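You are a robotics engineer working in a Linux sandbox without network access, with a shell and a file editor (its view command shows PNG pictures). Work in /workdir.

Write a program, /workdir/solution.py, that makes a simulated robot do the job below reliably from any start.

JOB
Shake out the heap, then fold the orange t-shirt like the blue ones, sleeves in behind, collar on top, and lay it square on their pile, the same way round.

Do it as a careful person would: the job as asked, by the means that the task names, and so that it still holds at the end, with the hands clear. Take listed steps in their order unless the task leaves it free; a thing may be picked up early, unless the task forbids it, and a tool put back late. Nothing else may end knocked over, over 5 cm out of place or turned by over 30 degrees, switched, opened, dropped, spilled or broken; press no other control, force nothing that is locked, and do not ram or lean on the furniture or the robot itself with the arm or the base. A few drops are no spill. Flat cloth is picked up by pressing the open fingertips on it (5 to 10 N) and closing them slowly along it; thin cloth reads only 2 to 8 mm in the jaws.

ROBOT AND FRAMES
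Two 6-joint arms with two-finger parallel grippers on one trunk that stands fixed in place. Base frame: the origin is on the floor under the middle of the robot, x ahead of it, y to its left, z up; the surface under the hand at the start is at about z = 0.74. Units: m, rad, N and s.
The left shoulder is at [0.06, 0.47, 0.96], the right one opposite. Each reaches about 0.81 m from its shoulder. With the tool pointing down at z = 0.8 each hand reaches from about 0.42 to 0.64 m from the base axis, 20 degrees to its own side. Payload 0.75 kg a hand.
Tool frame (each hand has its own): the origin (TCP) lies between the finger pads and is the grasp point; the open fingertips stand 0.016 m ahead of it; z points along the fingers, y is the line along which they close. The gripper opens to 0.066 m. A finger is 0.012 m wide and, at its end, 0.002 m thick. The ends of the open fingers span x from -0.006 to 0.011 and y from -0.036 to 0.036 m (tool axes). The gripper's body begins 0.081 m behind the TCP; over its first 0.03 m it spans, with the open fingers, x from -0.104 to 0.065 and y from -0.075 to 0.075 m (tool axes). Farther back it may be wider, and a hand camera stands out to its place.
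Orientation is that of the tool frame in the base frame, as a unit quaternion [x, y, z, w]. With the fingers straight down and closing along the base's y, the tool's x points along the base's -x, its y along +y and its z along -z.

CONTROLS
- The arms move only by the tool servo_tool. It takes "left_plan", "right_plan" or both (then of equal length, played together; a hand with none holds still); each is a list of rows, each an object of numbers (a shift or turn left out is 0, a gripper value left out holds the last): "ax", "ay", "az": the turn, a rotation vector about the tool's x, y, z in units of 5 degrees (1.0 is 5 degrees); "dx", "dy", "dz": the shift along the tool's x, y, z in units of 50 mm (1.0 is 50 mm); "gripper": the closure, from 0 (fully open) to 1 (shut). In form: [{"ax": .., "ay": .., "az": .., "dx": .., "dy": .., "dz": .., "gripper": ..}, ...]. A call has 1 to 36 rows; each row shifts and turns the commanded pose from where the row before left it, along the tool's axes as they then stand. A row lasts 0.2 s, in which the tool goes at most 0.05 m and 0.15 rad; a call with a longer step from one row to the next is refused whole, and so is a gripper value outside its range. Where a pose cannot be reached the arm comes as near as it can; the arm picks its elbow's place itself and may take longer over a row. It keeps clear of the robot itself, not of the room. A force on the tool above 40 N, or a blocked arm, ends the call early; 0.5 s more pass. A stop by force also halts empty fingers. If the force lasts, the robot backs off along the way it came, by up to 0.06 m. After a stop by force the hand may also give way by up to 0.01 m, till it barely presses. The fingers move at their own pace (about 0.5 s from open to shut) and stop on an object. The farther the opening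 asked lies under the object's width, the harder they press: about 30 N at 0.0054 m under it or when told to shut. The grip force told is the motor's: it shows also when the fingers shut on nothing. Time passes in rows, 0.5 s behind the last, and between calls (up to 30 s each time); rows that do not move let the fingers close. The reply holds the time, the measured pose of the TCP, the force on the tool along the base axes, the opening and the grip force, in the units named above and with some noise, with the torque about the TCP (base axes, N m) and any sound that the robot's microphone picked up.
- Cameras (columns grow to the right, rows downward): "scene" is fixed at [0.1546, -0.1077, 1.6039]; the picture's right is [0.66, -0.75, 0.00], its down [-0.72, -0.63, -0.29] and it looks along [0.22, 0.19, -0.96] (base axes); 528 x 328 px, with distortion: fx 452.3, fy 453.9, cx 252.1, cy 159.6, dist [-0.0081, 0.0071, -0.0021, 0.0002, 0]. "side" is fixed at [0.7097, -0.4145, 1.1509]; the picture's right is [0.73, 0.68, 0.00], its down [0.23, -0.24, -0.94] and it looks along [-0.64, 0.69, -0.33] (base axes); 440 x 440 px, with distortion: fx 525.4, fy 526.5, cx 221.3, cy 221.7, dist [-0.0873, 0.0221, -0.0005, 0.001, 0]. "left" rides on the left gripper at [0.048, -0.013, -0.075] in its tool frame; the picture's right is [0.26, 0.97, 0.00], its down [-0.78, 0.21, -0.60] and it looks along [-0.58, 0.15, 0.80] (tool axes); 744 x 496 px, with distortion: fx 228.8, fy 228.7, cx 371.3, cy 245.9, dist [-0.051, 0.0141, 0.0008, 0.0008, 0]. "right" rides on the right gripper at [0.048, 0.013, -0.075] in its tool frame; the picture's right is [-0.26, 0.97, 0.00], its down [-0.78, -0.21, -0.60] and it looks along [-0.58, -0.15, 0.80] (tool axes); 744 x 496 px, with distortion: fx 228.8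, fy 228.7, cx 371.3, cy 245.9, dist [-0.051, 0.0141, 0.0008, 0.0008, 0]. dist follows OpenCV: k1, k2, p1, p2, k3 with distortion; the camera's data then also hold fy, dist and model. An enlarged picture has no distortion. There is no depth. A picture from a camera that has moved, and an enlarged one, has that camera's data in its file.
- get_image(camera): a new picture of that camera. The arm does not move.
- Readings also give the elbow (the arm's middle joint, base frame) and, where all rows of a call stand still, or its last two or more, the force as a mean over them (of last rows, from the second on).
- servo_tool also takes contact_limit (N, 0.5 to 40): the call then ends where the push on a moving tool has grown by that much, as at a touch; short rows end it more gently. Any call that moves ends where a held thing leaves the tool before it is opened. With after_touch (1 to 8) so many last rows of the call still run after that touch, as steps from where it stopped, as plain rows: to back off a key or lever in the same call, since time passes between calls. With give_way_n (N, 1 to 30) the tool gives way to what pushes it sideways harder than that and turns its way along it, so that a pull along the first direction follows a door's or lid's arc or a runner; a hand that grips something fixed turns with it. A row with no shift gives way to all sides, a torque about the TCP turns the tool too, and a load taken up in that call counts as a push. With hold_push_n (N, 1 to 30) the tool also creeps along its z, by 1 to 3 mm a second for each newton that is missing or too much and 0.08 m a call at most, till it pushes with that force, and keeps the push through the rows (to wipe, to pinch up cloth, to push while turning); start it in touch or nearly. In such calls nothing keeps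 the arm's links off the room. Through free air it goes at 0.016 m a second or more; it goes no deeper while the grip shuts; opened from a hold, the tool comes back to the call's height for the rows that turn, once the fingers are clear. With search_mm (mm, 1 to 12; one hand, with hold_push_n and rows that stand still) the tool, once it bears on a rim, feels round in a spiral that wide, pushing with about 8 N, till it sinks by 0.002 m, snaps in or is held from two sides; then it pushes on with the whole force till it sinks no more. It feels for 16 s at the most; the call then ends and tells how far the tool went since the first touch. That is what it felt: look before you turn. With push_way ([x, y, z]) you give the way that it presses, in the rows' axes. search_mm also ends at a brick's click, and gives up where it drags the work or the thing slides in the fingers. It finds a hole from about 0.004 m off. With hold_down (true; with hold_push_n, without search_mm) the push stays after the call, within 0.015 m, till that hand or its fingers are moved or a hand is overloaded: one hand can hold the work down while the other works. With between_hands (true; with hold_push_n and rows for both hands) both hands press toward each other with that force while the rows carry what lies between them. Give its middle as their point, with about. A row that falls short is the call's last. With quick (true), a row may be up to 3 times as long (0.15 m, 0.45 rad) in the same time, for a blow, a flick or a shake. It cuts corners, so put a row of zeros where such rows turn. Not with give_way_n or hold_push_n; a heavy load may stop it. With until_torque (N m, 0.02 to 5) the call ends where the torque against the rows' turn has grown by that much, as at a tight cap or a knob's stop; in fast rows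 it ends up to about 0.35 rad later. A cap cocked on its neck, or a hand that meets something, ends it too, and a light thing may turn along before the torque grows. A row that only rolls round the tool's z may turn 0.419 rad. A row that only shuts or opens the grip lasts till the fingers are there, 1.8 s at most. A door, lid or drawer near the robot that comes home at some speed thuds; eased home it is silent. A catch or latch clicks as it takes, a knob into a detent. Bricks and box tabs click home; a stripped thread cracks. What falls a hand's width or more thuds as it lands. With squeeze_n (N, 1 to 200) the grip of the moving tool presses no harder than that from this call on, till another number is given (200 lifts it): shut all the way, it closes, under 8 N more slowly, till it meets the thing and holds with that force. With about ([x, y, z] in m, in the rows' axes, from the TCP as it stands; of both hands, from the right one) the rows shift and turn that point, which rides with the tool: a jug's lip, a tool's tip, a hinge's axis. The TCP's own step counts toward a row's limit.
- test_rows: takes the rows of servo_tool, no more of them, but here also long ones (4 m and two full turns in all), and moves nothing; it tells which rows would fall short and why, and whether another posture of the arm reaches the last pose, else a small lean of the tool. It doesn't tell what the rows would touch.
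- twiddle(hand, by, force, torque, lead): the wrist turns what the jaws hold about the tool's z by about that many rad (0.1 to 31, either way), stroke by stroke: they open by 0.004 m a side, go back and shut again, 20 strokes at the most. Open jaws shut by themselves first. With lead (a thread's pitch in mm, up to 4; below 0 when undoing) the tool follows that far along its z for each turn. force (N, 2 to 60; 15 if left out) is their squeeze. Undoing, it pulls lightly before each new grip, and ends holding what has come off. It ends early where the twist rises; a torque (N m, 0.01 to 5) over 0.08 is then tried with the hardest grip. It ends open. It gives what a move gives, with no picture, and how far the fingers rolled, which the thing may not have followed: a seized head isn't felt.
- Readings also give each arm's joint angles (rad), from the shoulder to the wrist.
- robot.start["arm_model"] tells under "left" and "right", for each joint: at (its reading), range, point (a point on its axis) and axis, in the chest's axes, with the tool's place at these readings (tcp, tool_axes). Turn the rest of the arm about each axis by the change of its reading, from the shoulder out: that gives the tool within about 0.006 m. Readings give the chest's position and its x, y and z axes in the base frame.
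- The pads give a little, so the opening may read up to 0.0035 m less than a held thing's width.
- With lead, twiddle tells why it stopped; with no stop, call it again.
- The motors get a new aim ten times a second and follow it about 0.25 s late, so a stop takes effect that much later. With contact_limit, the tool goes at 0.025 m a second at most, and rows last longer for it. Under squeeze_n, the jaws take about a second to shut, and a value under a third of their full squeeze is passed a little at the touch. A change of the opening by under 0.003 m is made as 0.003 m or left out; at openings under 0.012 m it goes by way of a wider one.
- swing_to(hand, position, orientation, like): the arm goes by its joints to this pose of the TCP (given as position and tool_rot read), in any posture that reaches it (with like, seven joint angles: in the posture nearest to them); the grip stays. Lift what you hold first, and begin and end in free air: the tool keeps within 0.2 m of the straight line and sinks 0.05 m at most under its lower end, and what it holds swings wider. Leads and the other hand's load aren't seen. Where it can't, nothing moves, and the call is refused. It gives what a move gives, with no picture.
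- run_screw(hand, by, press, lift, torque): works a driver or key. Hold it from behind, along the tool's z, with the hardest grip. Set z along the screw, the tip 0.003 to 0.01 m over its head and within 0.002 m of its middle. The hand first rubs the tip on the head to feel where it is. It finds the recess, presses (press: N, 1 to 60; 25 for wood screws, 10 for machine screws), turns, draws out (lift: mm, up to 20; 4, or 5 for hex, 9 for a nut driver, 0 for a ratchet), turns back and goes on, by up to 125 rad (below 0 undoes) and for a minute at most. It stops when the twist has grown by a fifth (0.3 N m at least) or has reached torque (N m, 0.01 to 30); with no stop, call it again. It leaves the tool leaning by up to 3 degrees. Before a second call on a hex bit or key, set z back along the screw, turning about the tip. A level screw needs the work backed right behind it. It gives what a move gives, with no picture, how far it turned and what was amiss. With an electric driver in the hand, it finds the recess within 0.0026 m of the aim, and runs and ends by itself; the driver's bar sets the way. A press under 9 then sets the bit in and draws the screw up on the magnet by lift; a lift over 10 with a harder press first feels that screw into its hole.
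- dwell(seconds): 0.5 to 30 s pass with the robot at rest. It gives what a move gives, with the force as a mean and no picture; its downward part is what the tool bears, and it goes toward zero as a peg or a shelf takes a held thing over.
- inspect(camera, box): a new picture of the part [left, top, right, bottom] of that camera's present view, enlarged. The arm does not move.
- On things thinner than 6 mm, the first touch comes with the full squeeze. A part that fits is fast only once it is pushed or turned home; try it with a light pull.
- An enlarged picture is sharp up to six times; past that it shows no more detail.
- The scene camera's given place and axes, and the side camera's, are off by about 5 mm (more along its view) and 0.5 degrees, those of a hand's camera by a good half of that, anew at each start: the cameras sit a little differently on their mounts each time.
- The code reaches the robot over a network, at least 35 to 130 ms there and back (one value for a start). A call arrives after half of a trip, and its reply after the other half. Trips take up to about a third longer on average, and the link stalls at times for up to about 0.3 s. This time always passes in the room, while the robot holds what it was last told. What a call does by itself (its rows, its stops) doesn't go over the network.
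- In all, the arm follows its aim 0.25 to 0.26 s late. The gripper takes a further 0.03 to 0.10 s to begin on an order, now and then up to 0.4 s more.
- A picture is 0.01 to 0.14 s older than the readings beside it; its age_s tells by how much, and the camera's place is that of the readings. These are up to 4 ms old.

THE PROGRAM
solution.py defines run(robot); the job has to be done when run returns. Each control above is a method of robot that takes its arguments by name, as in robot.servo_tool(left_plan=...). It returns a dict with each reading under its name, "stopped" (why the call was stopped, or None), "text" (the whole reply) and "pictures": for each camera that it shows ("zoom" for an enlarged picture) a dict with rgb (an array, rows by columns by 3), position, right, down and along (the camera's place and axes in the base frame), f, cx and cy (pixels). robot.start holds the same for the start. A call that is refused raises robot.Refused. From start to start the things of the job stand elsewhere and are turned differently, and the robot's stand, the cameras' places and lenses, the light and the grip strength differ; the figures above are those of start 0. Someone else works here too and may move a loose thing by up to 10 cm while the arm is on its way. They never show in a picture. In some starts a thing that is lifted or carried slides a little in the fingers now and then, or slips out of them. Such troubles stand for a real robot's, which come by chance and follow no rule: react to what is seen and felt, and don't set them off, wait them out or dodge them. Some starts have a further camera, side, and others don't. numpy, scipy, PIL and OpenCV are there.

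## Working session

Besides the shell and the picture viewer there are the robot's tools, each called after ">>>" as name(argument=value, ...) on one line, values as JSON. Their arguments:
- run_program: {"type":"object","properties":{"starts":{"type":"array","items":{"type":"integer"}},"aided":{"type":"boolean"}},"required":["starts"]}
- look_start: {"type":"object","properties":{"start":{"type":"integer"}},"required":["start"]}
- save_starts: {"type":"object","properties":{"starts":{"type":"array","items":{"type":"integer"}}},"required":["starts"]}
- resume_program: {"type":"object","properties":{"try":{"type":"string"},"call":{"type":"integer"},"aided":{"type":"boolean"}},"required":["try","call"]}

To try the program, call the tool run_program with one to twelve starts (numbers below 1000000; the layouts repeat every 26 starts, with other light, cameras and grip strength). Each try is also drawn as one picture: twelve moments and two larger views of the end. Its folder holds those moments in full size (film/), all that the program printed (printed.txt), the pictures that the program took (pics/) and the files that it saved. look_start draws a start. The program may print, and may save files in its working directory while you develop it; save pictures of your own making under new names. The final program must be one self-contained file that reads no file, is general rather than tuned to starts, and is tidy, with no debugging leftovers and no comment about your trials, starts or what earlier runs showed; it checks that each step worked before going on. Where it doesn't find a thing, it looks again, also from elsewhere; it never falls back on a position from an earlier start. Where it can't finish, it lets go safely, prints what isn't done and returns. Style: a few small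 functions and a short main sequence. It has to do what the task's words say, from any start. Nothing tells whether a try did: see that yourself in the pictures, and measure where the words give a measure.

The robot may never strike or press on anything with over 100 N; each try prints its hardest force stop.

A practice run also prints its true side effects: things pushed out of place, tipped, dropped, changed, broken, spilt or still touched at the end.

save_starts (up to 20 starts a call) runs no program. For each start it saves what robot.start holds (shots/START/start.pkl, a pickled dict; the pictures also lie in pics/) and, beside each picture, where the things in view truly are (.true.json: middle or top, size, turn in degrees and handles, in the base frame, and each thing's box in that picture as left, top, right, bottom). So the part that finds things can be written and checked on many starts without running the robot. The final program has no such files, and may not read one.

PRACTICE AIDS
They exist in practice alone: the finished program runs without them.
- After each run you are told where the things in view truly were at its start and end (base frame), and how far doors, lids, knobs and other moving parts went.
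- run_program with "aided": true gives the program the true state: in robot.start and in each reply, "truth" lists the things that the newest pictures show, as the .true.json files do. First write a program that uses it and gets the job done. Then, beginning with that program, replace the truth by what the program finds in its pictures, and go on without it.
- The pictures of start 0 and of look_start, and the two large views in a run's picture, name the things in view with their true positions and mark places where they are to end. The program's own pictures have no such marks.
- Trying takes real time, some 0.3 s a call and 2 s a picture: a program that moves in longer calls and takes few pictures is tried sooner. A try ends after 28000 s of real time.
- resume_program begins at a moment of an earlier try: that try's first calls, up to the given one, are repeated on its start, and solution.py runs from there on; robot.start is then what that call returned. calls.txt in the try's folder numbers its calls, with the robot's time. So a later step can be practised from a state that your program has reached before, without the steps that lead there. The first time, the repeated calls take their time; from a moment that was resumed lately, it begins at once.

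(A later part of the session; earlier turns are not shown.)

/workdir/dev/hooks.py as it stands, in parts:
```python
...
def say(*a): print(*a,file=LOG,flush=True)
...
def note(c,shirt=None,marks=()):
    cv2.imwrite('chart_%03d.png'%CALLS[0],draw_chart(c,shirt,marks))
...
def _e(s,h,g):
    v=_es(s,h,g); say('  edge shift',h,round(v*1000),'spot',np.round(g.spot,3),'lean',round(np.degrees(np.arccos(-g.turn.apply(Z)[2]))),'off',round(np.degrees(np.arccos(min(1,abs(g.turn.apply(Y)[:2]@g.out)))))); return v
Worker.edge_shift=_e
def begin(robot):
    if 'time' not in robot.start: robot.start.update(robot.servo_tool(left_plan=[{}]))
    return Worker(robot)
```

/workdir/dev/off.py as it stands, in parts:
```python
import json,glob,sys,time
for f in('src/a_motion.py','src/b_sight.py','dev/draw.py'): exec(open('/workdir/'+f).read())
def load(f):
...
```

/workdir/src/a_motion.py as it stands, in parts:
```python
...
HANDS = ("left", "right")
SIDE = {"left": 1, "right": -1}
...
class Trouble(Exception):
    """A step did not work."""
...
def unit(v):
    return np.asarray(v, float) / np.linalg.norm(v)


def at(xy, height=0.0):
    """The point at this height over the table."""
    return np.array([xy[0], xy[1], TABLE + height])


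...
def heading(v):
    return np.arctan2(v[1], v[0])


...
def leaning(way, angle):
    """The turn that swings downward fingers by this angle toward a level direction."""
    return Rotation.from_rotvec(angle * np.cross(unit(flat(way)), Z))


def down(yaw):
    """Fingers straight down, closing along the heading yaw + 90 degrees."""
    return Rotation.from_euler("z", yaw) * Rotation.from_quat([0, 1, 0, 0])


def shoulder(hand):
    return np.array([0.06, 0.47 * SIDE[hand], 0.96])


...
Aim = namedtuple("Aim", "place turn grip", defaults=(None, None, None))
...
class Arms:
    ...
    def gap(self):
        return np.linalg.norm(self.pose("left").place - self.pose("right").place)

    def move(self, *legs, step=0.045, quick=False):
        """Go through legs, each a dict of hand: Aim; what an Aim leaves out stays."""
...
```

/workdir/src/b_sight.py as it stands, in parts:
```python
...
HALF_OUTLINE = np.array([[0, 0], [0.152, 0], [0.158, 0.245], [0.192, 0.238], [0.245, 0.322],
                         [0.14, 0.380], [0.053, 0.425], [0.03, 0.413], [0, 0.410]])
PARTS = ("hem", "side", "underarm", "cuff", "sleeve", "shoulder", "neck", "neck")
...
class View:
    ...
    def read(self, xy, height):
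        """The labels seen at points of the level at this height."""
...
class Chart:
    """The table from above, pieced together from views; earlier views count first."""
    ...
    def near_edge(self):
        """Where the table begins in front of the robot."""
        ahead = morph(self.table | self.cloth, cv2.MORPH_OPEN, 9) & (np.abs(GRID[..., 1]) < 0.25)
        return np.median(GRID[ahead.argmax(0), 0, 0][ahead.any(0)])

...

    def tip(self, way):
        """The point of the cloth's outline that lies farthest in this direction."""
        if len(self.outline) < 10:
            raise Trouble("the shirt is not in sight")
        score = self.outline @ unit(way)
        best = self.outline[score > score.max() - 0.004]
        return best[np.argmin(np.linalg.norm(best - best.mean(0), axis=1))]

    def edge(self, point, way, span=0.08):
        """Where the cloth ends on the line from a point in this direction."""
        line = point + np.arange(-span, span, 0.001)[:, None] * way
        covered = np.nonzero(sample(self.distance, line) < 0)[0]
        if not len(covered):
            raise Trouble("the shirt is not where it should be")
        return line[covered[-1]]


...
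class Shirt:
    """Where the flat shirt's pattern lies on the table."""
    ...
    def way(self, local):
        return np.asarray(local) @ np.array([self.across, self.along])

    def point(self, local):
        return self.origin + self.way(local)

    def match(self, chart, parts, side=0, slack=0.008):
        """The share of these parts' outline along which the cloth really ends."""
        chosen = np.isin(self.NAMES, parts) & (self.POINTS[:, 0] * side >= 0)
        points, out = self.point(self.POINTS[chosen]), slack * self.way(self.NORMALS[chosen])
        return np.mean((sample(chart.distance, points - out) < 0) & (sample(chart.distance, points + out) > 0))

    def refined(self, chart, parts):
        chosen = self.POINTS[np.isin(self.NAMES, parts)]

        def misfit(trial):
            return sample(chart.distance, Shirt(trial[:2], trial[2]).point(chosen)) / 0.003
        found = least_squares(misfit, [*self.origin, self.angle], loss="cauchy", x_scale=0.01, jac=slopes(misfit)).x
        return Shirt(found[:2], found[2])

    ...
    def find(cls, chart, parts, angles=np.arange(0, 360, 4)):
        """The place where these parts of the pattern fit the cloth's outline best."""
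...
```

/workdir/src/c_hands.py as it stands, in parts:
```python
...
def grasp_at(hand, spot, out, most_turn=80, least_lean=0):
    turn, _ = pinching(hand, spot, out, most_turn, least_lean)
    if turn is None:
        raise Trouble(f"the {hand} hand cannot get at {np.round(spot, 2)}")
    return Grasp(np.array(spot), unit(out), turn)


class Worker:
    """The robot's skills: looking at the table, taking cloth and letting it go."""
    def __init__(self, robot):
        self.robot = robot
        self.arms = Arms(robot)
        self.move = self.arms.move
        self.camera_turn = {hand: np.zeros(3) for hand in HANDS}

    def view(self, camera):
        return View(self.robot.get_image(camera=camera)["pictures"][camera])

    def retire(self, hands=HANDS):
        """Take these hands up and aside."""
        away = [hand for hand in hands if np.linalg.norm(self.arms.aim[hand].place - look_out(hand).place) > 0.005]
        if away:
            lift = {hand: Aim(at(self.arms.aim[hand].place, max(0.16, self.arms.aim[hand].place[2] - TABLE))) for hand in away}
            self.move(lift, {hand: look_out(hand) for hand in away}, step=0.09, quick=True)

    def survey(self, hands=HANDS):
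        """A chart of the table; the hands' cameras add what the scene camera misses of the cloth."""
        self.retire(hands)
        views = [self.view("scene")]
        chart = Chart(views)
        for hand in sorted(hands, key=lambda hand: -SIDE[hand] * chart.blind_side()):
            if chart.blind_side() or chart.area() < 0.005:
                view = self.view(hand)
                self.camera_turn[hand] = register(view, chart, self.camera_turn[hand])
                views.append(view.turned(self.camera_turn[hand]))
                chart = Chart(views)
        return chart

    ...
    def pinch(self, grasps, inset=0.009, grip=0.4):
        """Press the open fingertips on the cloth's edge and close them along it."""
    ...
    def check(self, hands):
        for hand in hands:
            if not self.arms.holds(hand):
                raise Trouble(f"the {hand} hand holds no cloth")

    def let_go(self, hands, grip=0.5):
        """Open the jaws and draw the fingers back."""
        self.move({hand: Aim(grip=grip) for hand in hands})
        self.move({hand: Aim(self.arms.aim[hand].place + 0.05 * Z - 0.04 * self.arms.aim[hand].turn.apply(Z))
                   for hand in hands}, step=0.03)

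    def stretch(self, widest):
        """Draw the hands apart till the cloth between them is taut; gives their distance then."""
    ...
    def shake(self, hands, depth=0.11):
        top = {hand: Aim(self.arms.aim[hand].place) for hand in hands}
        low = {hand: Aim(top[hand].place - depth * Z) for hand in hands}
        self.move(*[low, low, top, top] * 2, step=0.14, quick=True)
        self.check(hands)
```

```bash
cd /workdir; python3 - <<'E'
import re
p='src/b_sight.py'; s=open(p).read()
old=s[s.index("    def tip(self, way):"):s.index("    def edge(self, point, way")]
new='''    def tip(self, way, near=None):
        """The point of the cloth's outline that lies farthest in this direction, of all or of those near a point."""
        outline = self.outline if near is None else self.outline[np.linalg.norm(self.outline - near, axis=1) < 0.06]
        if len(outline) < 10:
            raise Trouble("the shirt is not where it should be")
        score = outline @ unit(way)
        best = outline[score > score.max() - 0.004]
        return best[np.argmin(np.linalg.norm(best - best.mean(0), axis=1))]

'''
s=s.replace(old,new); open(p,'w').write(s)
p='dev/hooks.py'; s=open(p).read()
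s=s.replace("np.arccos(-g.turn.apply(Z)[2])","np.arccos(min(1,-g.turn.apply(Z)[2]))")
open(p,'w').write(s)
E
cat > src/d_open.py <<'E'


# ---------------------------------------------------------------- opening the shirt

BODY = ("hem", "side")
YOKE = ("neck", "shoulder", "sleeve", "cuff", "side")
HEM_CORNER = (HALF_OUTLINE[1], unit([1, -1]))        # a corner of the pattern and the way out there
SLEEVE_TIP = (HALF_OUTLINE[4], unit([4, 1]))


def take_corners(worker, corners):
    """Pinch corners, given as hand: (spot, way out), with the jaws turned as suits the arm."""
    worker.pinch({hand: grasp_at(hand, *corner) for hand, corner in corners.items()}, inset=0.014)


def take_outermost(worker, hand):
    """Pinch the tip of the cloth that lies farthest on this hand's side."""
    out = np.array([0.0, SIDE[hand]])
    for attempt in range(3):
        try:
            worker.retire([hand])
            return take_corners(worker, {hand: (worker.glance().tip(out), out)})
        except Trouble:
            worker.let_go([hand])
            if attempt == 2:
                raise


def take_pair(worker, chart, shirt, corner):
    """Pinch this corner of the pattern and its mirror image, each with the hand on its side."""
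    corners = {}
    for hand in HANDS:
        mirror = [SIDE[hand] * np.sign(shirt.across[1]), 1]
        out = shirt.way(corner[1] * mirror)
        corners[hand] = (chart.tip(out, shirt.point(corner[0] * mirror)), out)
    take_corners(worker, corners)
    worker.rise(HANDS, 0.08)


def hang_out(worker, hand):
    """Lift the cloth clear, shake it and lower it sideways, so that its far corner trails on the table."""
    def place(y, height):
        return at([worker.near_edge + 0.13, y * SIDE[hand]], height)
    outward = place(0, 0) - shoulder(hand)
    worker.rise([hand], 0.1)
    worker.move({hand: Aim(place(0.03, 0.62), leaning(outward, 1.2) * down(heading(outward)))})
    worker.shake([hand])
    worker.move({hand: Aim(place(-0.07, 0.52))}, {hand: Aim(place(0.13, 0.30))},
                {hand: Aim(place(0.27, 0.24), leaning(outward, 0.8) * down(heading(outward) / 2))}, step=0.035)
    worker.check([hand])


def both(x, height, width):
    """A leg that takes the hands side by side to one height."""
    return {hand: Aim(at([x, SIDE[hand] * width / 2], height), down(-0.6 * SIDE[hand])) for hand in HANDS}


def lay_down(worker):
    """Stretch the cloth between the hands and lay it down toward the robot."""
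    worker.move(both(0.50, 0.44, min(0.40, worker.arms.gap())))
    width = worker.stretch(0.58) - 0.01
    end = max(0.27, worker.near_edge + 0.03)
    worker.move(both(end + 0.37, 0.38, width), both(end + 0.28, 0.26, width), both(end, 0.04, width))
    worker.let_go(HANDS, 0.3)


def lay_out(worker):
    """Hang the shirt up by the hem and lay it down away from the robot."""
    worker.move(both(0.42, 0.50, 0.25))
    width = worker.stretch(0.36) - 0.008
    worker.shake(HANDS, 0.05)
    end = max(0.675, worker.near_edge + 0.42)
    worker.move(both(0.23, 0.48, width), both(0.23, 0.45, width), both(0.30, 0.38, width),
                both(end - 0.12, 0.12, width), both(end - 0.015, 0.03, width), step=0.04)
    worker.let_go(HANDS, 0.3)


def shake_out(worker):
    """Get two far corners into the hands by letting the cloth hang from each in turn, and lay it down."""
    take_outermost(worker, "left")
    hang_out(worker, "left")
    take_outermost(worker, "right")
    worker.let_go(["left"])
    worker.retire(["left"])
    hang_out(worker, "right")
    take_outermost(worker, "left")
    worker.rise(["left"], 0.1)
    lay_down(worker)
E
python3 - <<'E'
p='/workdir/src/c_hands.py'; s=open(p).read()
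s=s.replace('''        self.camera_turn = {hand: np.zeros(3) for hand in HANDS}
''','''        self.camera_turn = {hand: np.zeros(3) for hand in HANDS}
        self.near_edge = None
''')
s=s.replace('''    def survey(self, hands=HANDS):''','''    def rise(self, hands, height):
        self.move({hand: Aim(self.arms.aim[hand].place + height * Z) for hand in hands})

    def glance(self):
        return Chart([self.view("scene")])

    def survey(self, hands=HANDS):''')
open(p,'w').write(s)
E
cat >> dev/hooks.py <<'E'
_gl=Worker.glance
def _g(s):
    c=_gl(s); note(c); return c
Worker.glance=_g
E
cat > dev/m2.py <<'E'
def run(robot):
    w=begin(robot)
    for attempt in range(6):
        try:
            chart=w.survey()
            if w.near_edge is None: w.near_edge=chart.near_edge(); say('edge',w.near_edge)
            body=Shirt.find(chart,BODY); yoke=Shirt.find(chart,YOKE)
            mb=body.match(chart,BODY,slack=0.012); my=yoke.match(chart,('neck','shoulder')); whole=body.refined(chart,PARTS); mw=whole.match(chart,PARTS)
            note(chart,body if mb>0.7 else yoke); say('match body %.2f yoke %.2f whole %.2f'%(mb,my,mw),'angles',np.degrees([body.angle,yoke.angle]).round())
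            if attempt==5 or (attempt and done): break
            done=False
            if mb>0.7: say('HEM'); take_pair(w,chart,body,HEM_CORNER); lay_out(w); done=True
            elif my>0.7: say('SLEEVES'); take_pair(w,chart,yoke,SLEEVE_TIP); lay_down(w)
            else: say('SHAKE'); shake_out(w)
        except Trouble as e: say('TROUBLE',e); done=False; w.let_go(HANDS,0.0)
        if w.arms.readings['time']>140: w.survey(); break
E
./mk dev/m2.py
```

```text
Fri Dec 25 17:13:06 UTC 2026
```

>>> run_program(starts=[0,1,3,5,7,9,12,20])

```text
start 0: the program ran to its end; ended at 110 s after 77 calls; force stops 0; side effects: none; picture: runs/023_start0/film.png
truly, at the start (base frame, m): orange t-shirt middle [0.346, -0.042, 0.774], its own corners (two of the hem, then the upper outer ends) [[0.277, -0.037, 0.742], [0.333, -0.042, 0.741], [0.367, -0.138, 0.741], [0.293, 0.044, 0.745]], the middle of its top edge [0.437, -0.055, 0.742], 21% lying open
truly, at the end (base frame, m): orange t-shirt middle [0.473, -0.013, 0.746], its own corners (two of the hem, then the upper outer ends) [[0.692, 0.111, 0.742], [0.657, -0.138, 0.748], [0.364, -0.151, 0.741], [0.389, 0.14, 0.741]], the middle of its top edge [0.283, -0.015, 0.742], 87% lying open; folded blue t-shirt middle [0.413, -0.508, 0.779], turned -89.0 degrees; folded blue t-shirt middle [0.423, -0.504, 0.758], turned -91.0 degrees; pile board middle [0.418, -0.503, 0.744], turned -90.0 degrees

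start 1: the program ran to its end; ended at 194 s after 133 calls; force stops 0; side effects: none; picture: runs/023_start1/film.png
truly, at the start (base frame, m): orange t-shirt middle [0.393, 0.084, 0.774], its own corners (two of the hem, then the upper outer ends) [[0.323, 0.085, 0.742], [0.38, 0.084, 0.741], [0.42, -0.01, 0.741], [0.334, 0.167, 0.745]], the middle of its top edge [0.485, 0.077, 0.742], 21% lying open
truly, at the end (base frame, m): orange t-shirt middle [0.327, -0.018, 0.742], its own corners (two of the hem, then the upper outer ends) [[0.382, -0.043, 0.751], [0.231, -0.229, 0.684], [0.512, -0.156, 0.743], [0.25, 0.24, 0.742]], the middle of its top edge [0.457, 0.091, 0.742], 67% lying open; folded blue t-shirt middle [0.468, -0.458, 0.779], turned -91.0 degrees; folded blue t-shirt middle [0.478, -0.456, 0.758], turned -93.0 degrees; pile board middle [0.473, -0.454, 0.744], turned -92.0 degrees

start 3: the program ran to its end; ended at 109 s after 76 calls; force stops 0; side effects: none; picture: runs/023_start3/film.png
truly, at the start (base frame, m): orange t-shirt middle [0.34, 0.111, 0.774], its own corners (two of the hem, then the upper outer ends) [[0.271, 0.116, 0.742], [0.327, 0.111, 0.741], [0.36, 0.015, 0.741], [0.287, 0.197, 0.745]], the middle of its top edge [0.431, 0.098, 0.742], 21% lying open; folded blue t-shirt middle [0.413, -0.408, 0.779], turned -89.0 degrees; folded blue t-shirt middle [0.423, -0.404, 0.758], turned -91.0 degrees; pile board middle [0.418, -0.403, 0.744], turned -90.0 degrees
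truly, at the end (base frame, m): orange t-shirt middle [0.464, 0.019, 0.745], its own corners (two of the hem, then the upper outer ends) [[0.689, 0.139, 0.752], [0.668, -0.145, 0.753], [0.355, -0.175, 0.741], [0.401, 0.192, 0.746]], the middle of its top edge [0.27, 0.043, 0.743], 90% lying open; folded blue t-shirt middle [0.413, -0.408, 0.779], turned -89.0 degrees; folded blue t-shirt middle [0.423, -0.404, 0.758], turned -91.0 degrees; pile board middle [0.418, -0.403, 0.744], turned -90.0 degrees

start 5: the program ran to its end; ended at 118 s after 80 calls; force stops 0; side effects: none; picture: runs/023_start5/film.png
truly, at the start (base frame, m): orange t-shirt middle [0.333, 0.059, 0.774], its own corners (two of the hem, then the upper outer ends) [[0.265, 0.07, 0.742], [0.32, 0.061, 0.741], [0.345, -0.038, 0.741], [0.288, 0.15, 0.745]], the middle of its top edge [0.423, 0.038, 0.742], 21% lying open; folded blue t-shirt middle [0.414, -0.415, 0.779], turned -89.0 degrees; folded blue t-shirt middle [0.424, -0.412, 0.758], turned -92.0 degrees; pile board middle [0.419, -0.411, 0.744], turned -90.0 degrees
truly, at the end (base frame, m): orange t-shirt middle [0.489, -0.026, 0.746], its own corners (two of the hem, then the upper outer ends) [[0.676, 0.152, 0.742], [0.645, -0.113, 0.741], [0.424, -0.172, 0.741], [0.359, 0.16, 0.742]], the middle of its top edge [0.303, -0.056, 0.742], 84% lying open; folded blue t-shirt middle [0.414, -0.415, 0.779], turned -89.0 degrees; folded blue t-shirt middle [0.424, -0.412, 0.758], turned -92.0 degrees; pile board middle [0.419, -0.411, 0.744], turned -90.0 degrees

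start 7: the program ran to its end; ended at 145 s after 104 calls; force stops 0; side effects: none; picture: runs/023_start7/film.png
truly, at the start (base frame, m): orange t-shirt middle [0.436, -0.065, 0.774], its own corners (two of the hem, then the upper outer ends) [[0.367, -0.055, 0.742], [0.423, -0.064, 0.741], [0.451, -0.162, 0.741], [0.388, 0.025, 0.745]], the middle of its top edge [0.526, -0.083, 0.742], 21% lying open
truly, at the end (base frame, m): orange t-shirt middle [0.38, 0.021, 0.748], its own corners (two of the hem, then the upper outer ends) [[0.476, -0.082, 0.748], [0.326, -0.25, 0.746], [0.547, -0.034, 0.751], [0.345, 0.217, 0.75]], the middle of its top edge [0.419, 0.187, 0.742], 54% lying open; folded blue t-shirt middle [0.504, -0.515, 0.779], turned -91.0 degrees; folded blue t-shirt middle [0.514, -0.513, 0.758], turned -94.0 degrees; pile board middle [0.509, -0.51, 0.744], turned -92.0 degrees

start 9: the program ran to its end; ended at 117 s after 84 calls; force stops 0; side effects: none; picture: runs/023_start9/film.png
truly, at the start (base frame, m): orange t-shirt middle [0.379, 0.093, 0.774], its own corners (two of the hem, then the upper outer ends) [[0.31, 0.1, 0.742], [0.366, 0.093, 0.741], [0.397, -0.003, 0.741], [0.328, 0.18, 0.745]], the middle of its top edge [0.47, 0.078, 0.742], 21% lying open; folded blue t-shirt middle [0.463, -0.456, 0.779], turned -89.0 degrees; folded blue t-shirt middle [0.473, -0.452, 0.758], turned -91.0 degrees; pile board middle [0.468, -0.452, 0.744], turned -90.0 degrees
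truly, at the end (base frame, m): orange t-shirt middle [0.464, 0.008, 0.746], its own corners (two of the hem, then the upper outer ends) [[0.686, 0.138, 0.742], [0.677, -0.15, 0.749], [0.363, -0.169, 0.741], [0.386, 0.134, 0.741]], the middle of its top edge [0.271, 0.021, 0.744], 88% lying open; folded blue t-shirt middle [0.463, -0.456, 0.779], turned -89.0 degrees; folded blue t-shirt middle [0.473, -0.452, 0.758], turned -91.0 degrees; pile board middle [0.468, -0.452, 0.744], turned -90.0 degrees

start 12: the program ran to its end; ended at 115 s after 78 calls; force stops 0; side effects: none; picture: runs/023_start12/film.png
truly, at the start (base frame, m): orange t-shirt middle [0.347, -0.174, 0.774], its own corners (two of the hem, then the upper outer ends) [[0.277, -0.174, 0.742], [0.334, -0.175, 0.741], [0.375, -0.268, 0.741], [0.287, -0.092, 0.745]], the middle of its top edge [0.439, -0.179, 0.742], 21% lying open; folded blue t-shirt middle [0.419, -0.616, 0.779], turned -89.0 degrees; folded blue t-shirt middle [0.429, -0.612, 0.758], turned -92.0 degrees; pile board middle [0.424, -0.612, 0.744], turned -90.0 degrees
truly, at the end (base frame, m): orange t-shirt middle [0.464, -0.004, 0.745], its own corners (two of the hem, then the upper outer ends) [[0.678, 0.132, 0.748], [0.672, -0.137, 0.752], [0.384, -0.182, 0.741], [0.354, 0.135, 0.741]], the middle of its top edge [0.27, 0.0, 0.742], 90% lying open; folded blue t-shirt middle [0.419, -0.616, 0.779], turned -89.0 degrees

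start 20: the program ran to its end; ended at 115 s after 84 calls; force stops 0; side effects: none; picture: runs/023_start20/film.png
truly, at the start (base frame, m): orange t-shirt middle [0.39, -0.036, 0.774], its own corners (two of the hem, then the upper outer ends) [[0.321, -0.026, 0.742], [0.377, -0.035, 0.741], [0.405, -0.133, 0.741], [0.342, 0.054, 0.745]], the middle of its top edge [0.48, -0.054, 0.742], 21% lying open; folded blue t-shirt middle [0.463, -0.558, 0.779], turned -89.0 degrees; folded blue t-shirt middle [0.473, -0.554, 0.758], turned -91.0 degrees; pile board middle [0.468, -0.553, 0.744], turned -90.0 degrees
truly, at the end (base frame, m): orange t-shirt middle [0.47, -0.009, 0.745], its own corners (two of the hem, then the upper outer ends) [[0.685, 0.134, 0.747], [0.682, -0.16, 0.742], [0.403, -0.195, 0.741], [0.406, 0.152, 0.741]], the middle of its top edge [0.273, -0.004, 0.742], 89% lying open; folded blue t-shirt middle [0.463, -0.558, 0.779], turned -89.0 degrees; folded blue t-shirt middle [0.473, -0.554, 0.758], turned -91.0 degrees; pile board middle [0.468, -0.553, 0.744], turned -90.0 degrees
```

```bash
cd /workdir; ./charts 023 10 180; ./brief 023 | grep -v "survey\|edge shift"
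```

```text
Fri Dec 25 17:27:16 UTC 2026
== /workdir/runs/023_start0
edge 0.195
match body 0.34 yoke 0.26 whole 0.16 angles [ 31. 184.]
SHAKE
match body 0.53 yoke 0.86 whole 0.26 angles [111.  44.]
SLEEVES
match body 0.86 yoke 0.00 whole 0.45 angles [181. 181.]
HEM
match body 0.86 yoke 1.00 whole 0.65 angles [179. 179.]
== /workdir/runs/023_start1
edge 0.24000000000000002
match body 0.35 yoke 0.26 whole 0.15 angles [ 35. 188.]
SHAKE
match body 0.55 yoke 0.66 whole 0.22 angles [117.  52.]
SHAKE
match body 0.62 yoke 0.68 whole 0.28 angles [100.  43.]
SHAKE
== /workdir/runs/023_start12
edge 0.1975
match body 0.34 yoke 0.22 whole 0.15 angles [ 34. 187.]
SHAKE
match body 0.56 yoke 0.80 whole 0.28 angles [112.  44.]
SLEEVES
match body 0.92 yoke 0.00 whole 0.43 angles [178. 178.]
HEM
match body 0.99 yoke 0.96 whole 0.75 angles [180. 181.]
== /workdir/runs/023_start20
edge 0.25
match body 0.34 yoke 0.26 whole 0.16 angles [116. 185.]
SHAKE
match body 0.58 yoke 0.82 whole 0.26 angles [-1. 45.]
SLEEVES
TROUBLE the shirt is not where it should be
match body 0.58 yoke 0.82 whole 0.26 angles [-1. 45.]
SLEEVES
match body 0.99 yoke 0.00 whole 0.55 angles [173. 173.]
HEM
match body 0.99 yoke 1.00 whole 0.64 angles [182. 180.]
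== /workdir/runs/023_start3
edge 0.21000000000000002
match body 0.34 yoke 0.26 whole 0.15 angles [ 33. 188.]
SHAKE
match body 0.55 yoke 0.84 whole 0.28 angles [109.  43.]
SLEEVES
match body 0.99 yoke 0.00 whole 0.56 angles [177. 177.]
HEM
match body 1.00 yoke 0.92 whole 0.68 angles [177. 175.]
== /workdir/runs/023_start5
edge 0.2
match body 0.36 yoke 0.28 whole 0.15 angles [241. 178.]
SHAKE
match body 0.55 yoke 0.90 whole 0.30 angles [105.  40.]
SLEEVES
match body 0.77 yoke 0.00 whole 0.38 angles [169. 172.]
HEM
match body 0.82 yoke 0.82 whole 0.55 angles [190. 191.]
== /workdir/runs/023_start7
edge 0.3025
match body 0.34 yoke 0.28 whole 0.15 angles [ 28. 180.]
SHAKE
match body 0.54 yoke 0.42 whole 0.25 angles [119.  25.]
SHAKE
match body 0.53 yoke 0.78 whole 0.24 angles [ 2. 50.]
SLEEVES
TROUBLE the shirt is not where it should be
match body 0.53 yoke 0.80 whole 0.24 angles [ 1. 50.]
SLEEVES
TROUBLE the shirt is not where it should be
match body 0.53 yoke 0.76 whole 0.23 angles [ 2. 50.]
SLEEVES
TROUBLE the shirt is not where it should be
== /workdir/runs/023_start9
edge 0.24250000000000002
match body 0.36 yoke 0.30 whole 0.16 angles [ 29. 188.]
SHAKE
match body 0.56 yoke 0.74 whole 0.25 angles [87. 40.]
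SLEEVES
match body 0.98 yoke 0.00 whole 0.53 angles [175. 173.]
HEM
match body 0.99 yoke 1.00 whole 0.64 angles [179. 177.]
```

View /workdir/t.png

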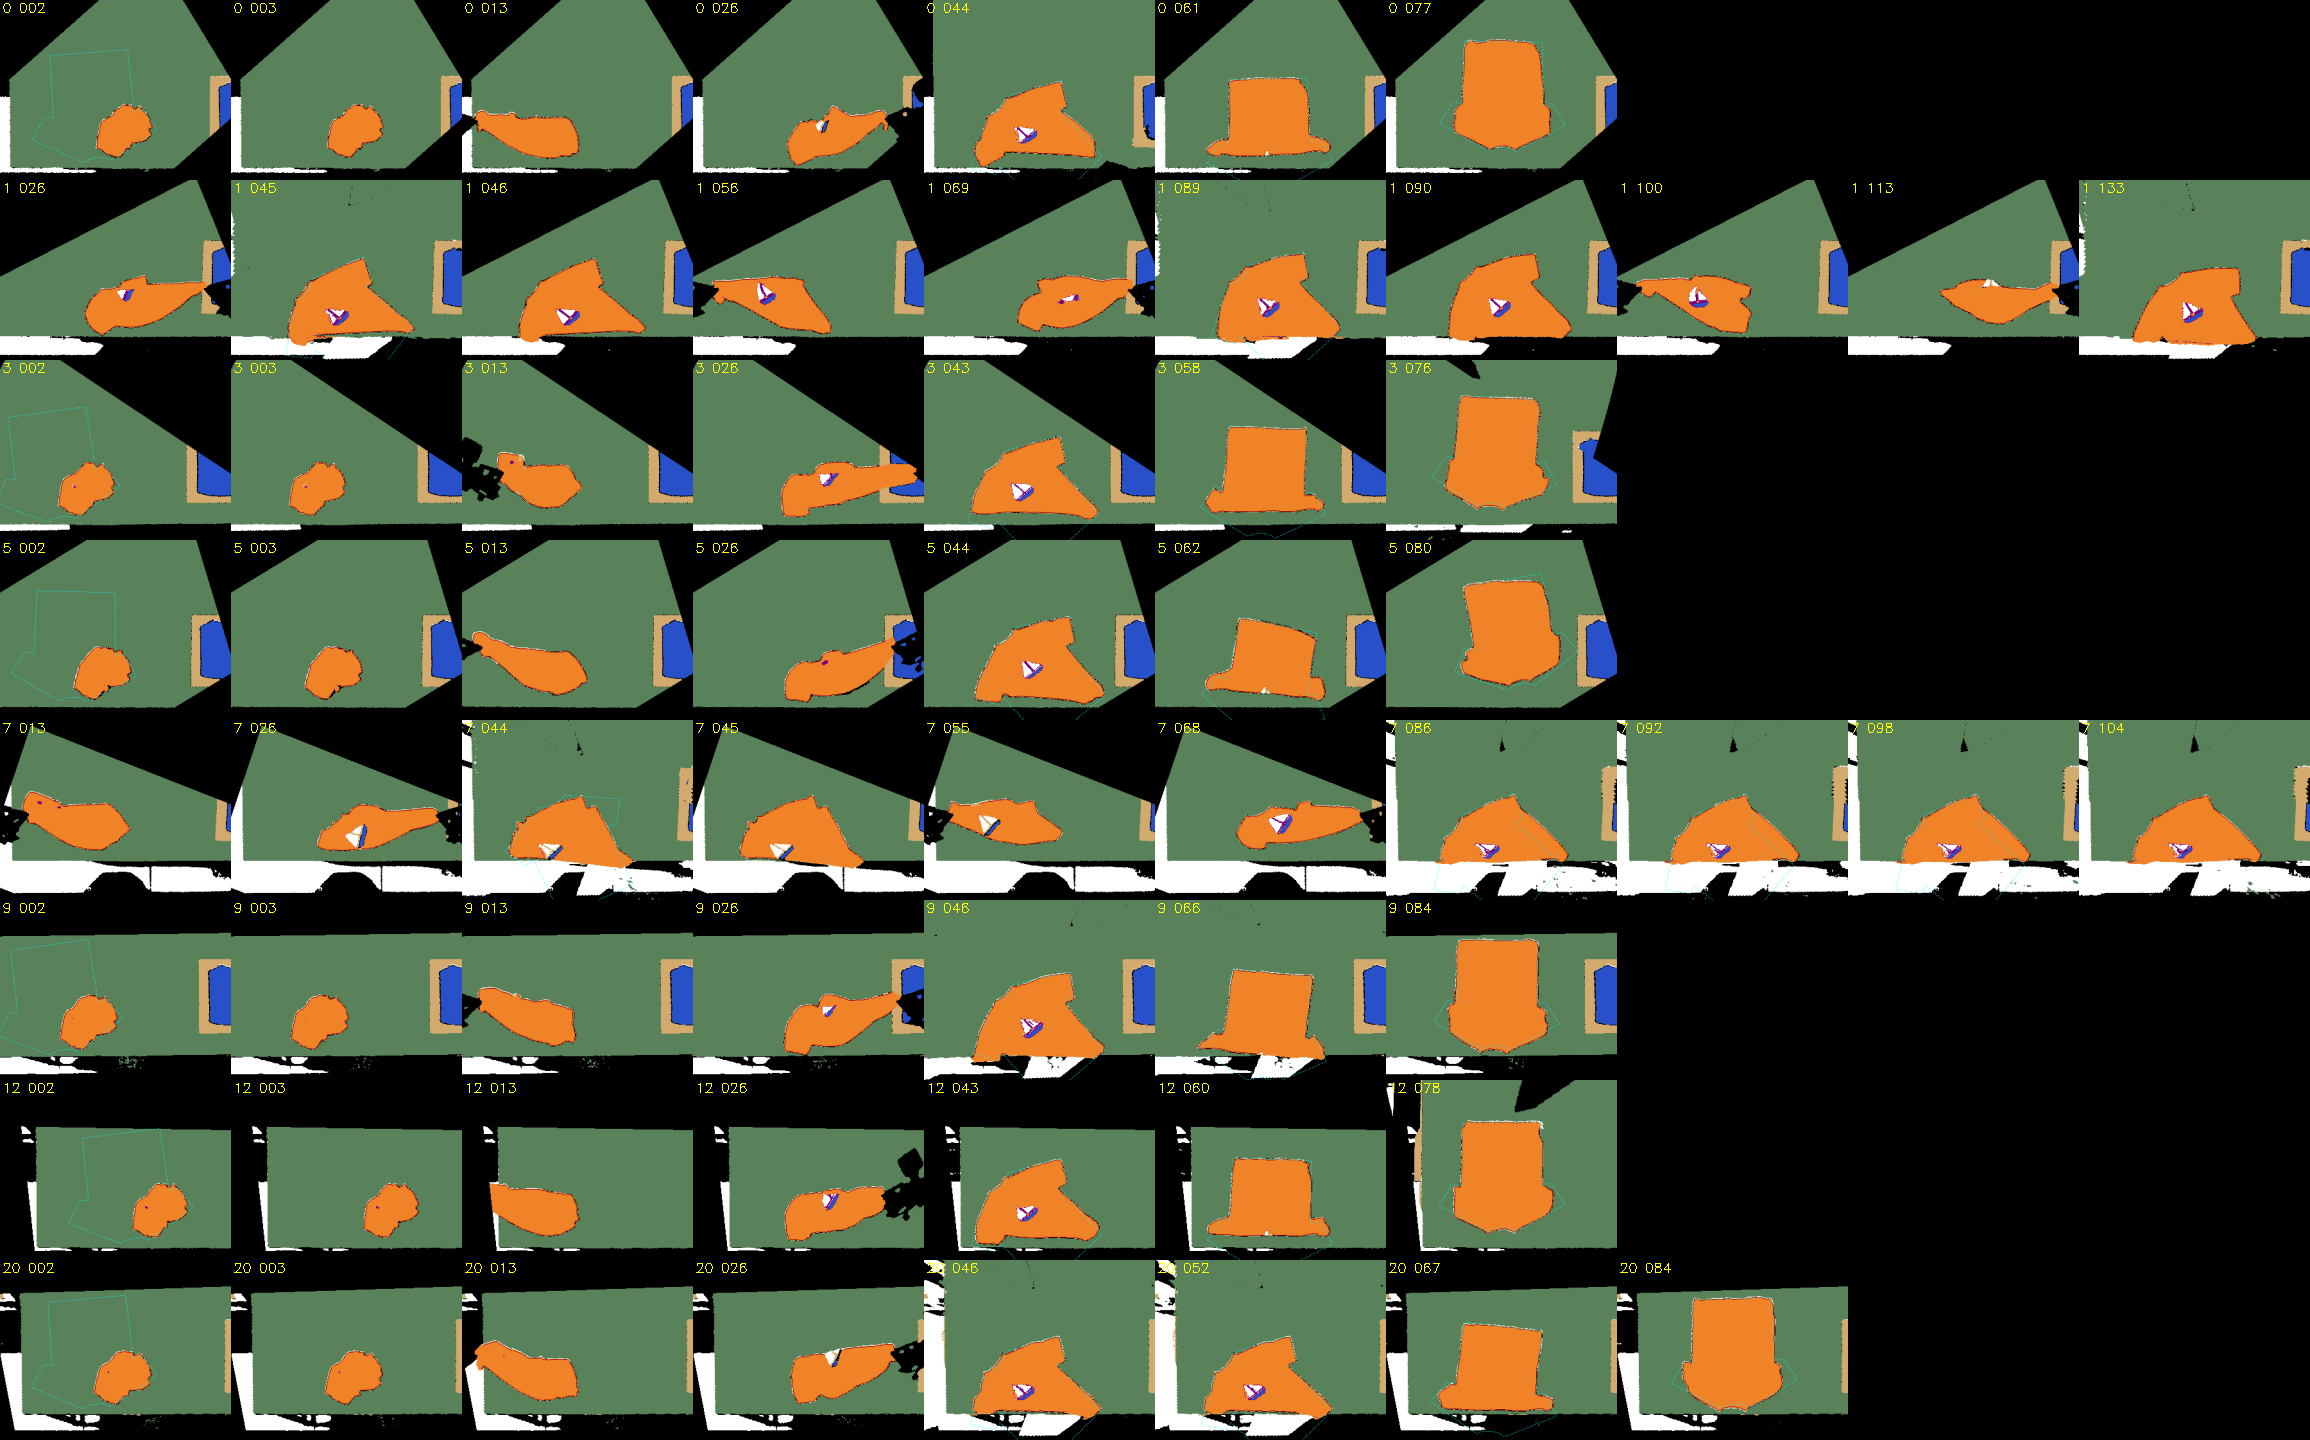

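```bash
cd /workdir; cat dev/sheet.py; ls runs/023_start0/film runs/023_start0/pics; python3 - <<'E'
import cv2,glob,numpy as np
ims=[]
for s in (0,3,5,9,12,20):
    f=sorted(glob.glob(f'runs/023_start{s}/pics/*scene.png'))[-1]
    im=cv2.imread(f); ims.append(cv2.resize(im,(792,492),interpolation=cv2.INTER_CUBIC))
cv2.imwrite('t.png',np.vstack([np.hstack(ims[:2]),np.hstack(ims[2:4]),np.hstack(ims[4:])]))
E
```

```text
import sys,glob,cv2,numpy as np,os
# usage: sheet.py cols height files...
cols=int(sys.argv[1]);H=int(sys.argv[2]);ims=[]
for f in sys.argv[3:]:
    im=cv2.imread(f); im=cv2.resize(im,(int(im.shape[1]*H/im.shape[0]),H),interpolation=cv2.INTER_AREA if H<im.shape[0] else cv2.INTER_CUBIC)
    parts=f.split('/'); cv2.putText(im,([p for p in parts if 'start' in p] or [''])[0].split('start')[-1]+' '+os.path.basename(f)[:-4],(3,14),0,0.45,(0,255,255),1); ims.append(im)
rows=[np.hstack(ims[i:i+cols]) for i in range(0,len(ims),cols)]
W=max(r.shape[1] for r in rows)
cv2.imwrite('/workdir/t.png',np.vstack([np.pad(r,((0,0),(0,W-r.shape[1]),(0,0))) for r in rows]))
runs/023_start0/film:
00_0s.png
01_2s.png
02_15s.png
03_26s.png
04_41s.png
05_47s.png
06_59s.png
07_69s.png
08_82s.png
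09_91s.png
10_106s.png
11_110s.png

runs/023_start0/pics:
000_left.json
000_left.png
000_right.json
000_right.png
000_scene.json
000_scene.png
000_side.json
000_side.png
002_scene.json
002_scene.png
003_scene.json
003_scene.png
006_left.json
006_left.png
015_scene.json
015_scene.png
018_right.json
018_right.png
031_scene.json
031_scene.png
034_left.json
034_left.png
051_scene.json
051_scene.png
052_left.json
052_left.png
055_left.json
055_left.png
056_right.json
056_right.png
072_scene.json
072_scene.png
075_left.json
075_left.png
076_right.json
076_right.png
091_scene.json
091_scene.png
```

View /workdir/t.png

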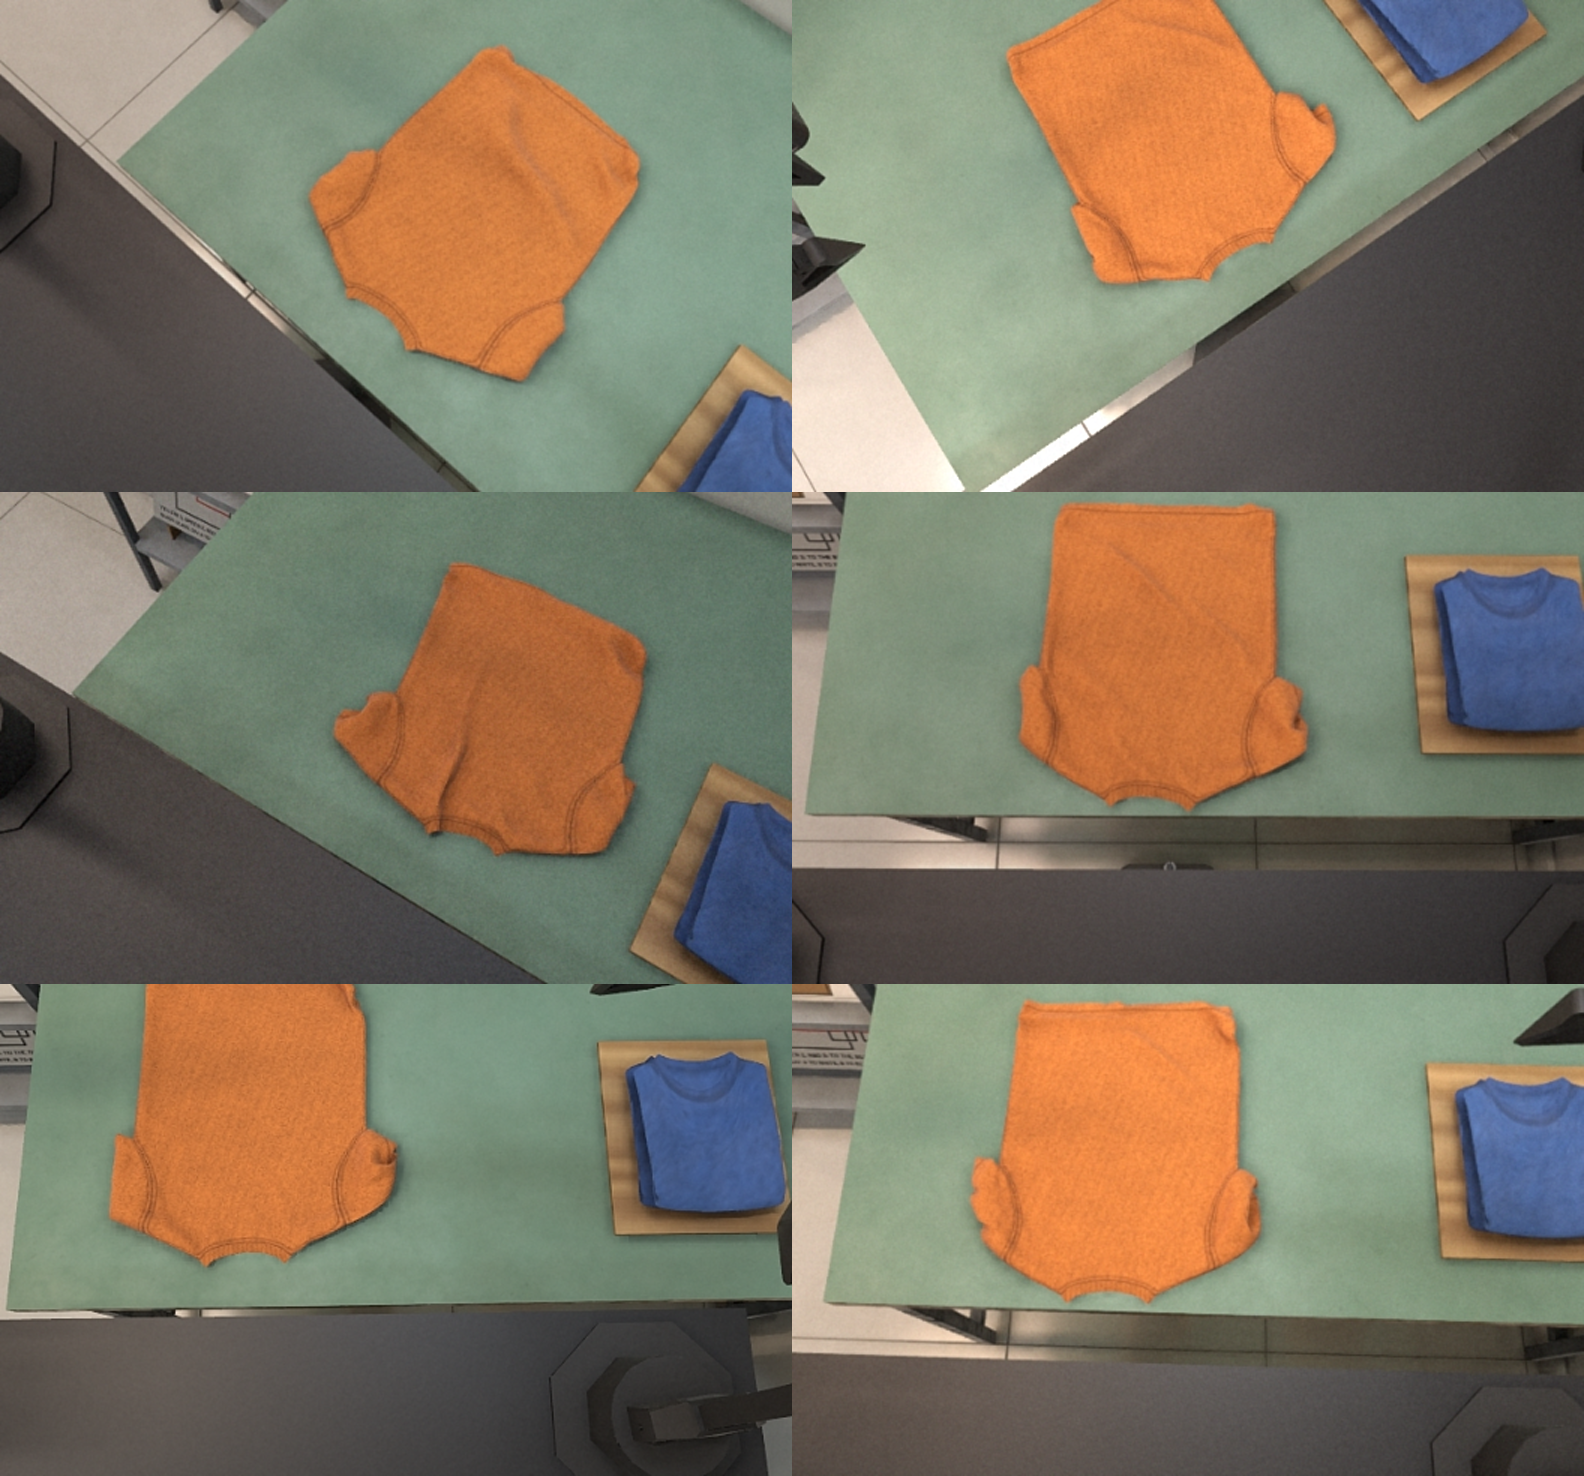

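```bash
cd /workdir; tail -22 runs/023_start0/log.txt | sed -E 's/ F=\[[^]]*\]//g' | cut -c1-170; cat > dev/m3.py <<'E'
def run(robot):
    w=begin(robot); w.near_edge=0.195
    def pic(): robot.get_image(camera='side')
    width=w.arms.gap()+0.004; pic()
    w.move(both(0.58, 0.47, width), both(0.52, 0.40, width), both(0.36, 0.24, width), step=0.04); pic()
    w.move(both(0.25, 0.34, width), step=0.04); pic()
    w.move(both(0.23, 0.47, width), step=0.04); pic()
    end=0.675
    w.move(both(0.23, 0.45, width), both(0.30, 0.38, width), step=0.04); pic()
    w.move(both(0.38, 0.30, width), step=0.04); pic()
    w.move(both(end - 0.12, 0.12, width), both(end - 0.015, 0.03, width), step=0.04); pic()
    w.let_go(HANDS, 0.3)
    w.survey(); say(TRUTH)
E
./mk dev/m3.py
```

```text
59 [let_go<lay_down] t=84.3 l:[0.269, 0.235, 0.865] e=[-1, 3, -5] o=45.6 r:[0.266, -0.233, 0.866] e=[-4, -1, -5] o=46.4 
60 [retire<survey] t=85.9 l:[0.437, 0.362, 1.147] e=[-3, 2, -3] o=65.9 r:[0.436, -0.362, 1.145] e=[-4, -2, -5] o=65.9 
  survey: area 0.099 print False blind 0 cam {'left': [2.4, 0.2, -0.0], 'right': [0.0, 0.0, 0.0]} real 339
match body 0.86 yoke 0.00 whole 0.45 angles [181. 181.]
HEM
62 [pinch<take_corners] t=88.4 l:[0.518, 0.148, 0.886] e=[-2, 1, 0] o=39.8 r:[0.521, -0.105, 0.885] e=[-1, 1, -1] o=40.2 
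63 [pinch<take_corners] t=89.5 l:[0.522, 0.146, 0.807] e=[2, -2, 6] o=39.8 r:[0.525, -0.103, 0.808] e=[2, 2, 7] o=40.2 
  edge shift left -15 spot [0.53  0.158] lean 0 off 0
  edge shift right 11 spot [ 0.535 -0.113] lean 3 off 0
66 [pinch<take_corners] t=91.3 l:[0.512, 0.136, 0.759] e=[5, -2, 12] o=39.8 r:[0.53, -0.108, 0.758] e=[0, 4, 11] o=40.2 
67 [shut<pinch] t=93.4 l:[0.511, 0.134, 0.759] e=[3, -5, 7] o=3.1 r:[0.529, -0.104, 0.759] e=[-1, 8, 6] o=2.7 
68 [rise<take_pair] t=94.3 l:[0.505, 0.138, 0.818] e=[-3, 0, -14] o=3.1 r:[0.523, -0.109, 0.815] e=[-7, 4, -17] o=2.7 
69 [lay_out<run] t=96.9 l:[0.424, 0.124, 1.227] e=[4, -1, -13] o=2.7 r:[0.424, -0.124, 1.235] e=[4, 1, -5] o=2.7 
70 [stretch<lay_out] t=97.6 l:[0.419, 0.131, 1.234] e=[-1, -7, -6] o=2.7 r:[0.419, -0.132, 1.235] e=[-1, 7, -5] o=2.7 
71 [stretch<lay_out] t=98.4 l:[0.416, 0.14, 1.233] e=[-4, -11, -7] o=2.7 r:[0.416, -0.139, 1.234] e=[-4, 12, -6] o=2.7 
72 [shake<lay_out] t=100.5 l:[0.412, 0.143, 1.24] e=[-8, -8, 0] o=2.7 r:[0.41, -0.144, 1.239] e=[-10, 8, -1] o=2.7 
73 [lay_out<run] t=105.8 l:[0.657, 0.129, 0.775] e=[-3, -7, 5] o=2.7 r:[0.655, -0.129, 0.77] e=[-5, 6, 0] o=2.7 
74 [let_go<lay_out] t=106.8 l:[0.657, 0.131, 0.773] e=[-3, -5, 3] o=45.6 r:[0.658, -0.13, 0.77] e=[-2, 5, 0] o=45.6 
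75 [let_go<lay_out] t=107.9 l:[0.64, 0.142, 0.841] e=[-3, -4, -13] o=45.6 r:[0.64, -0.141, 0.839] e=[-3, 5, -15] o=45.6 
76 [retire<survey] t=109.8 l:[0.44, 0.362, 1.144] e=[0, 2, -6] o=65.9 r:[0.441, -0.361, 1.141] e=[1, -1, -9] o=65.5 
  survey: area 0.129 print False blind 0 cam {'left': [2.4, 0.2, -0.0], 'right': [0.0, 0.0, 0.0]} real 417
match body 0.86 yoke 1.00 whole 0.65 angles [179. 179.]
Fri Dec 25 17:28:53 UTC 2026
```

>>> resume_program(try="runs/023_start0", call=72)

```text
start 0: the program ran to its end; ended at 117 s after 17 calls; force stops 0; side effects: none; picture: runs/024_start0/film.png
truly, at the start (base frame, m): orange t-shirt middle [0.346, -0.042, 0.774], its own corners (two of the hem, then the upper outer ends) [[0.277, -0.037, 0.742], [0.333, -0.042, 0.741], [0.367, -0.138, 0.741], [0.293, 0.044, 0.745]], the middle of its top edge [0.437, -0.055, 0.742], 21% lying open
truly, at the end (base frame, m): orange t-shirt middle [0.481, -0.012, 0.749], its own corners (two of the hem, then the upper outer ends) [[0.68, 0.127, 0.744], [0.67, -0.144, 0.742], [0.385, -0.202, 0.741], [0.394, 0.142, 0.741]], the middle of its top edge [0.305, -0.009, 0.746], 80% lying open; folded blue t-shirt middle [0.413, -0.508, 0.779], turned -89.0 degrees; folded blue t-shirt middle [0.423, -0.504, 0.758], turned -91.0 degrees; pile board middle [0.418, -0.503, 0.744], turned -90.0 degrees
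```

```bash
cd /workdir; D=$(ls -d runs/* | tail -1); python3 dev/sheet.py 4 440 $(ls $D/pics/*side.png | tail -7) $(ls $D/pics/*scene.png | tail -1)
```

```text
(no output)
```

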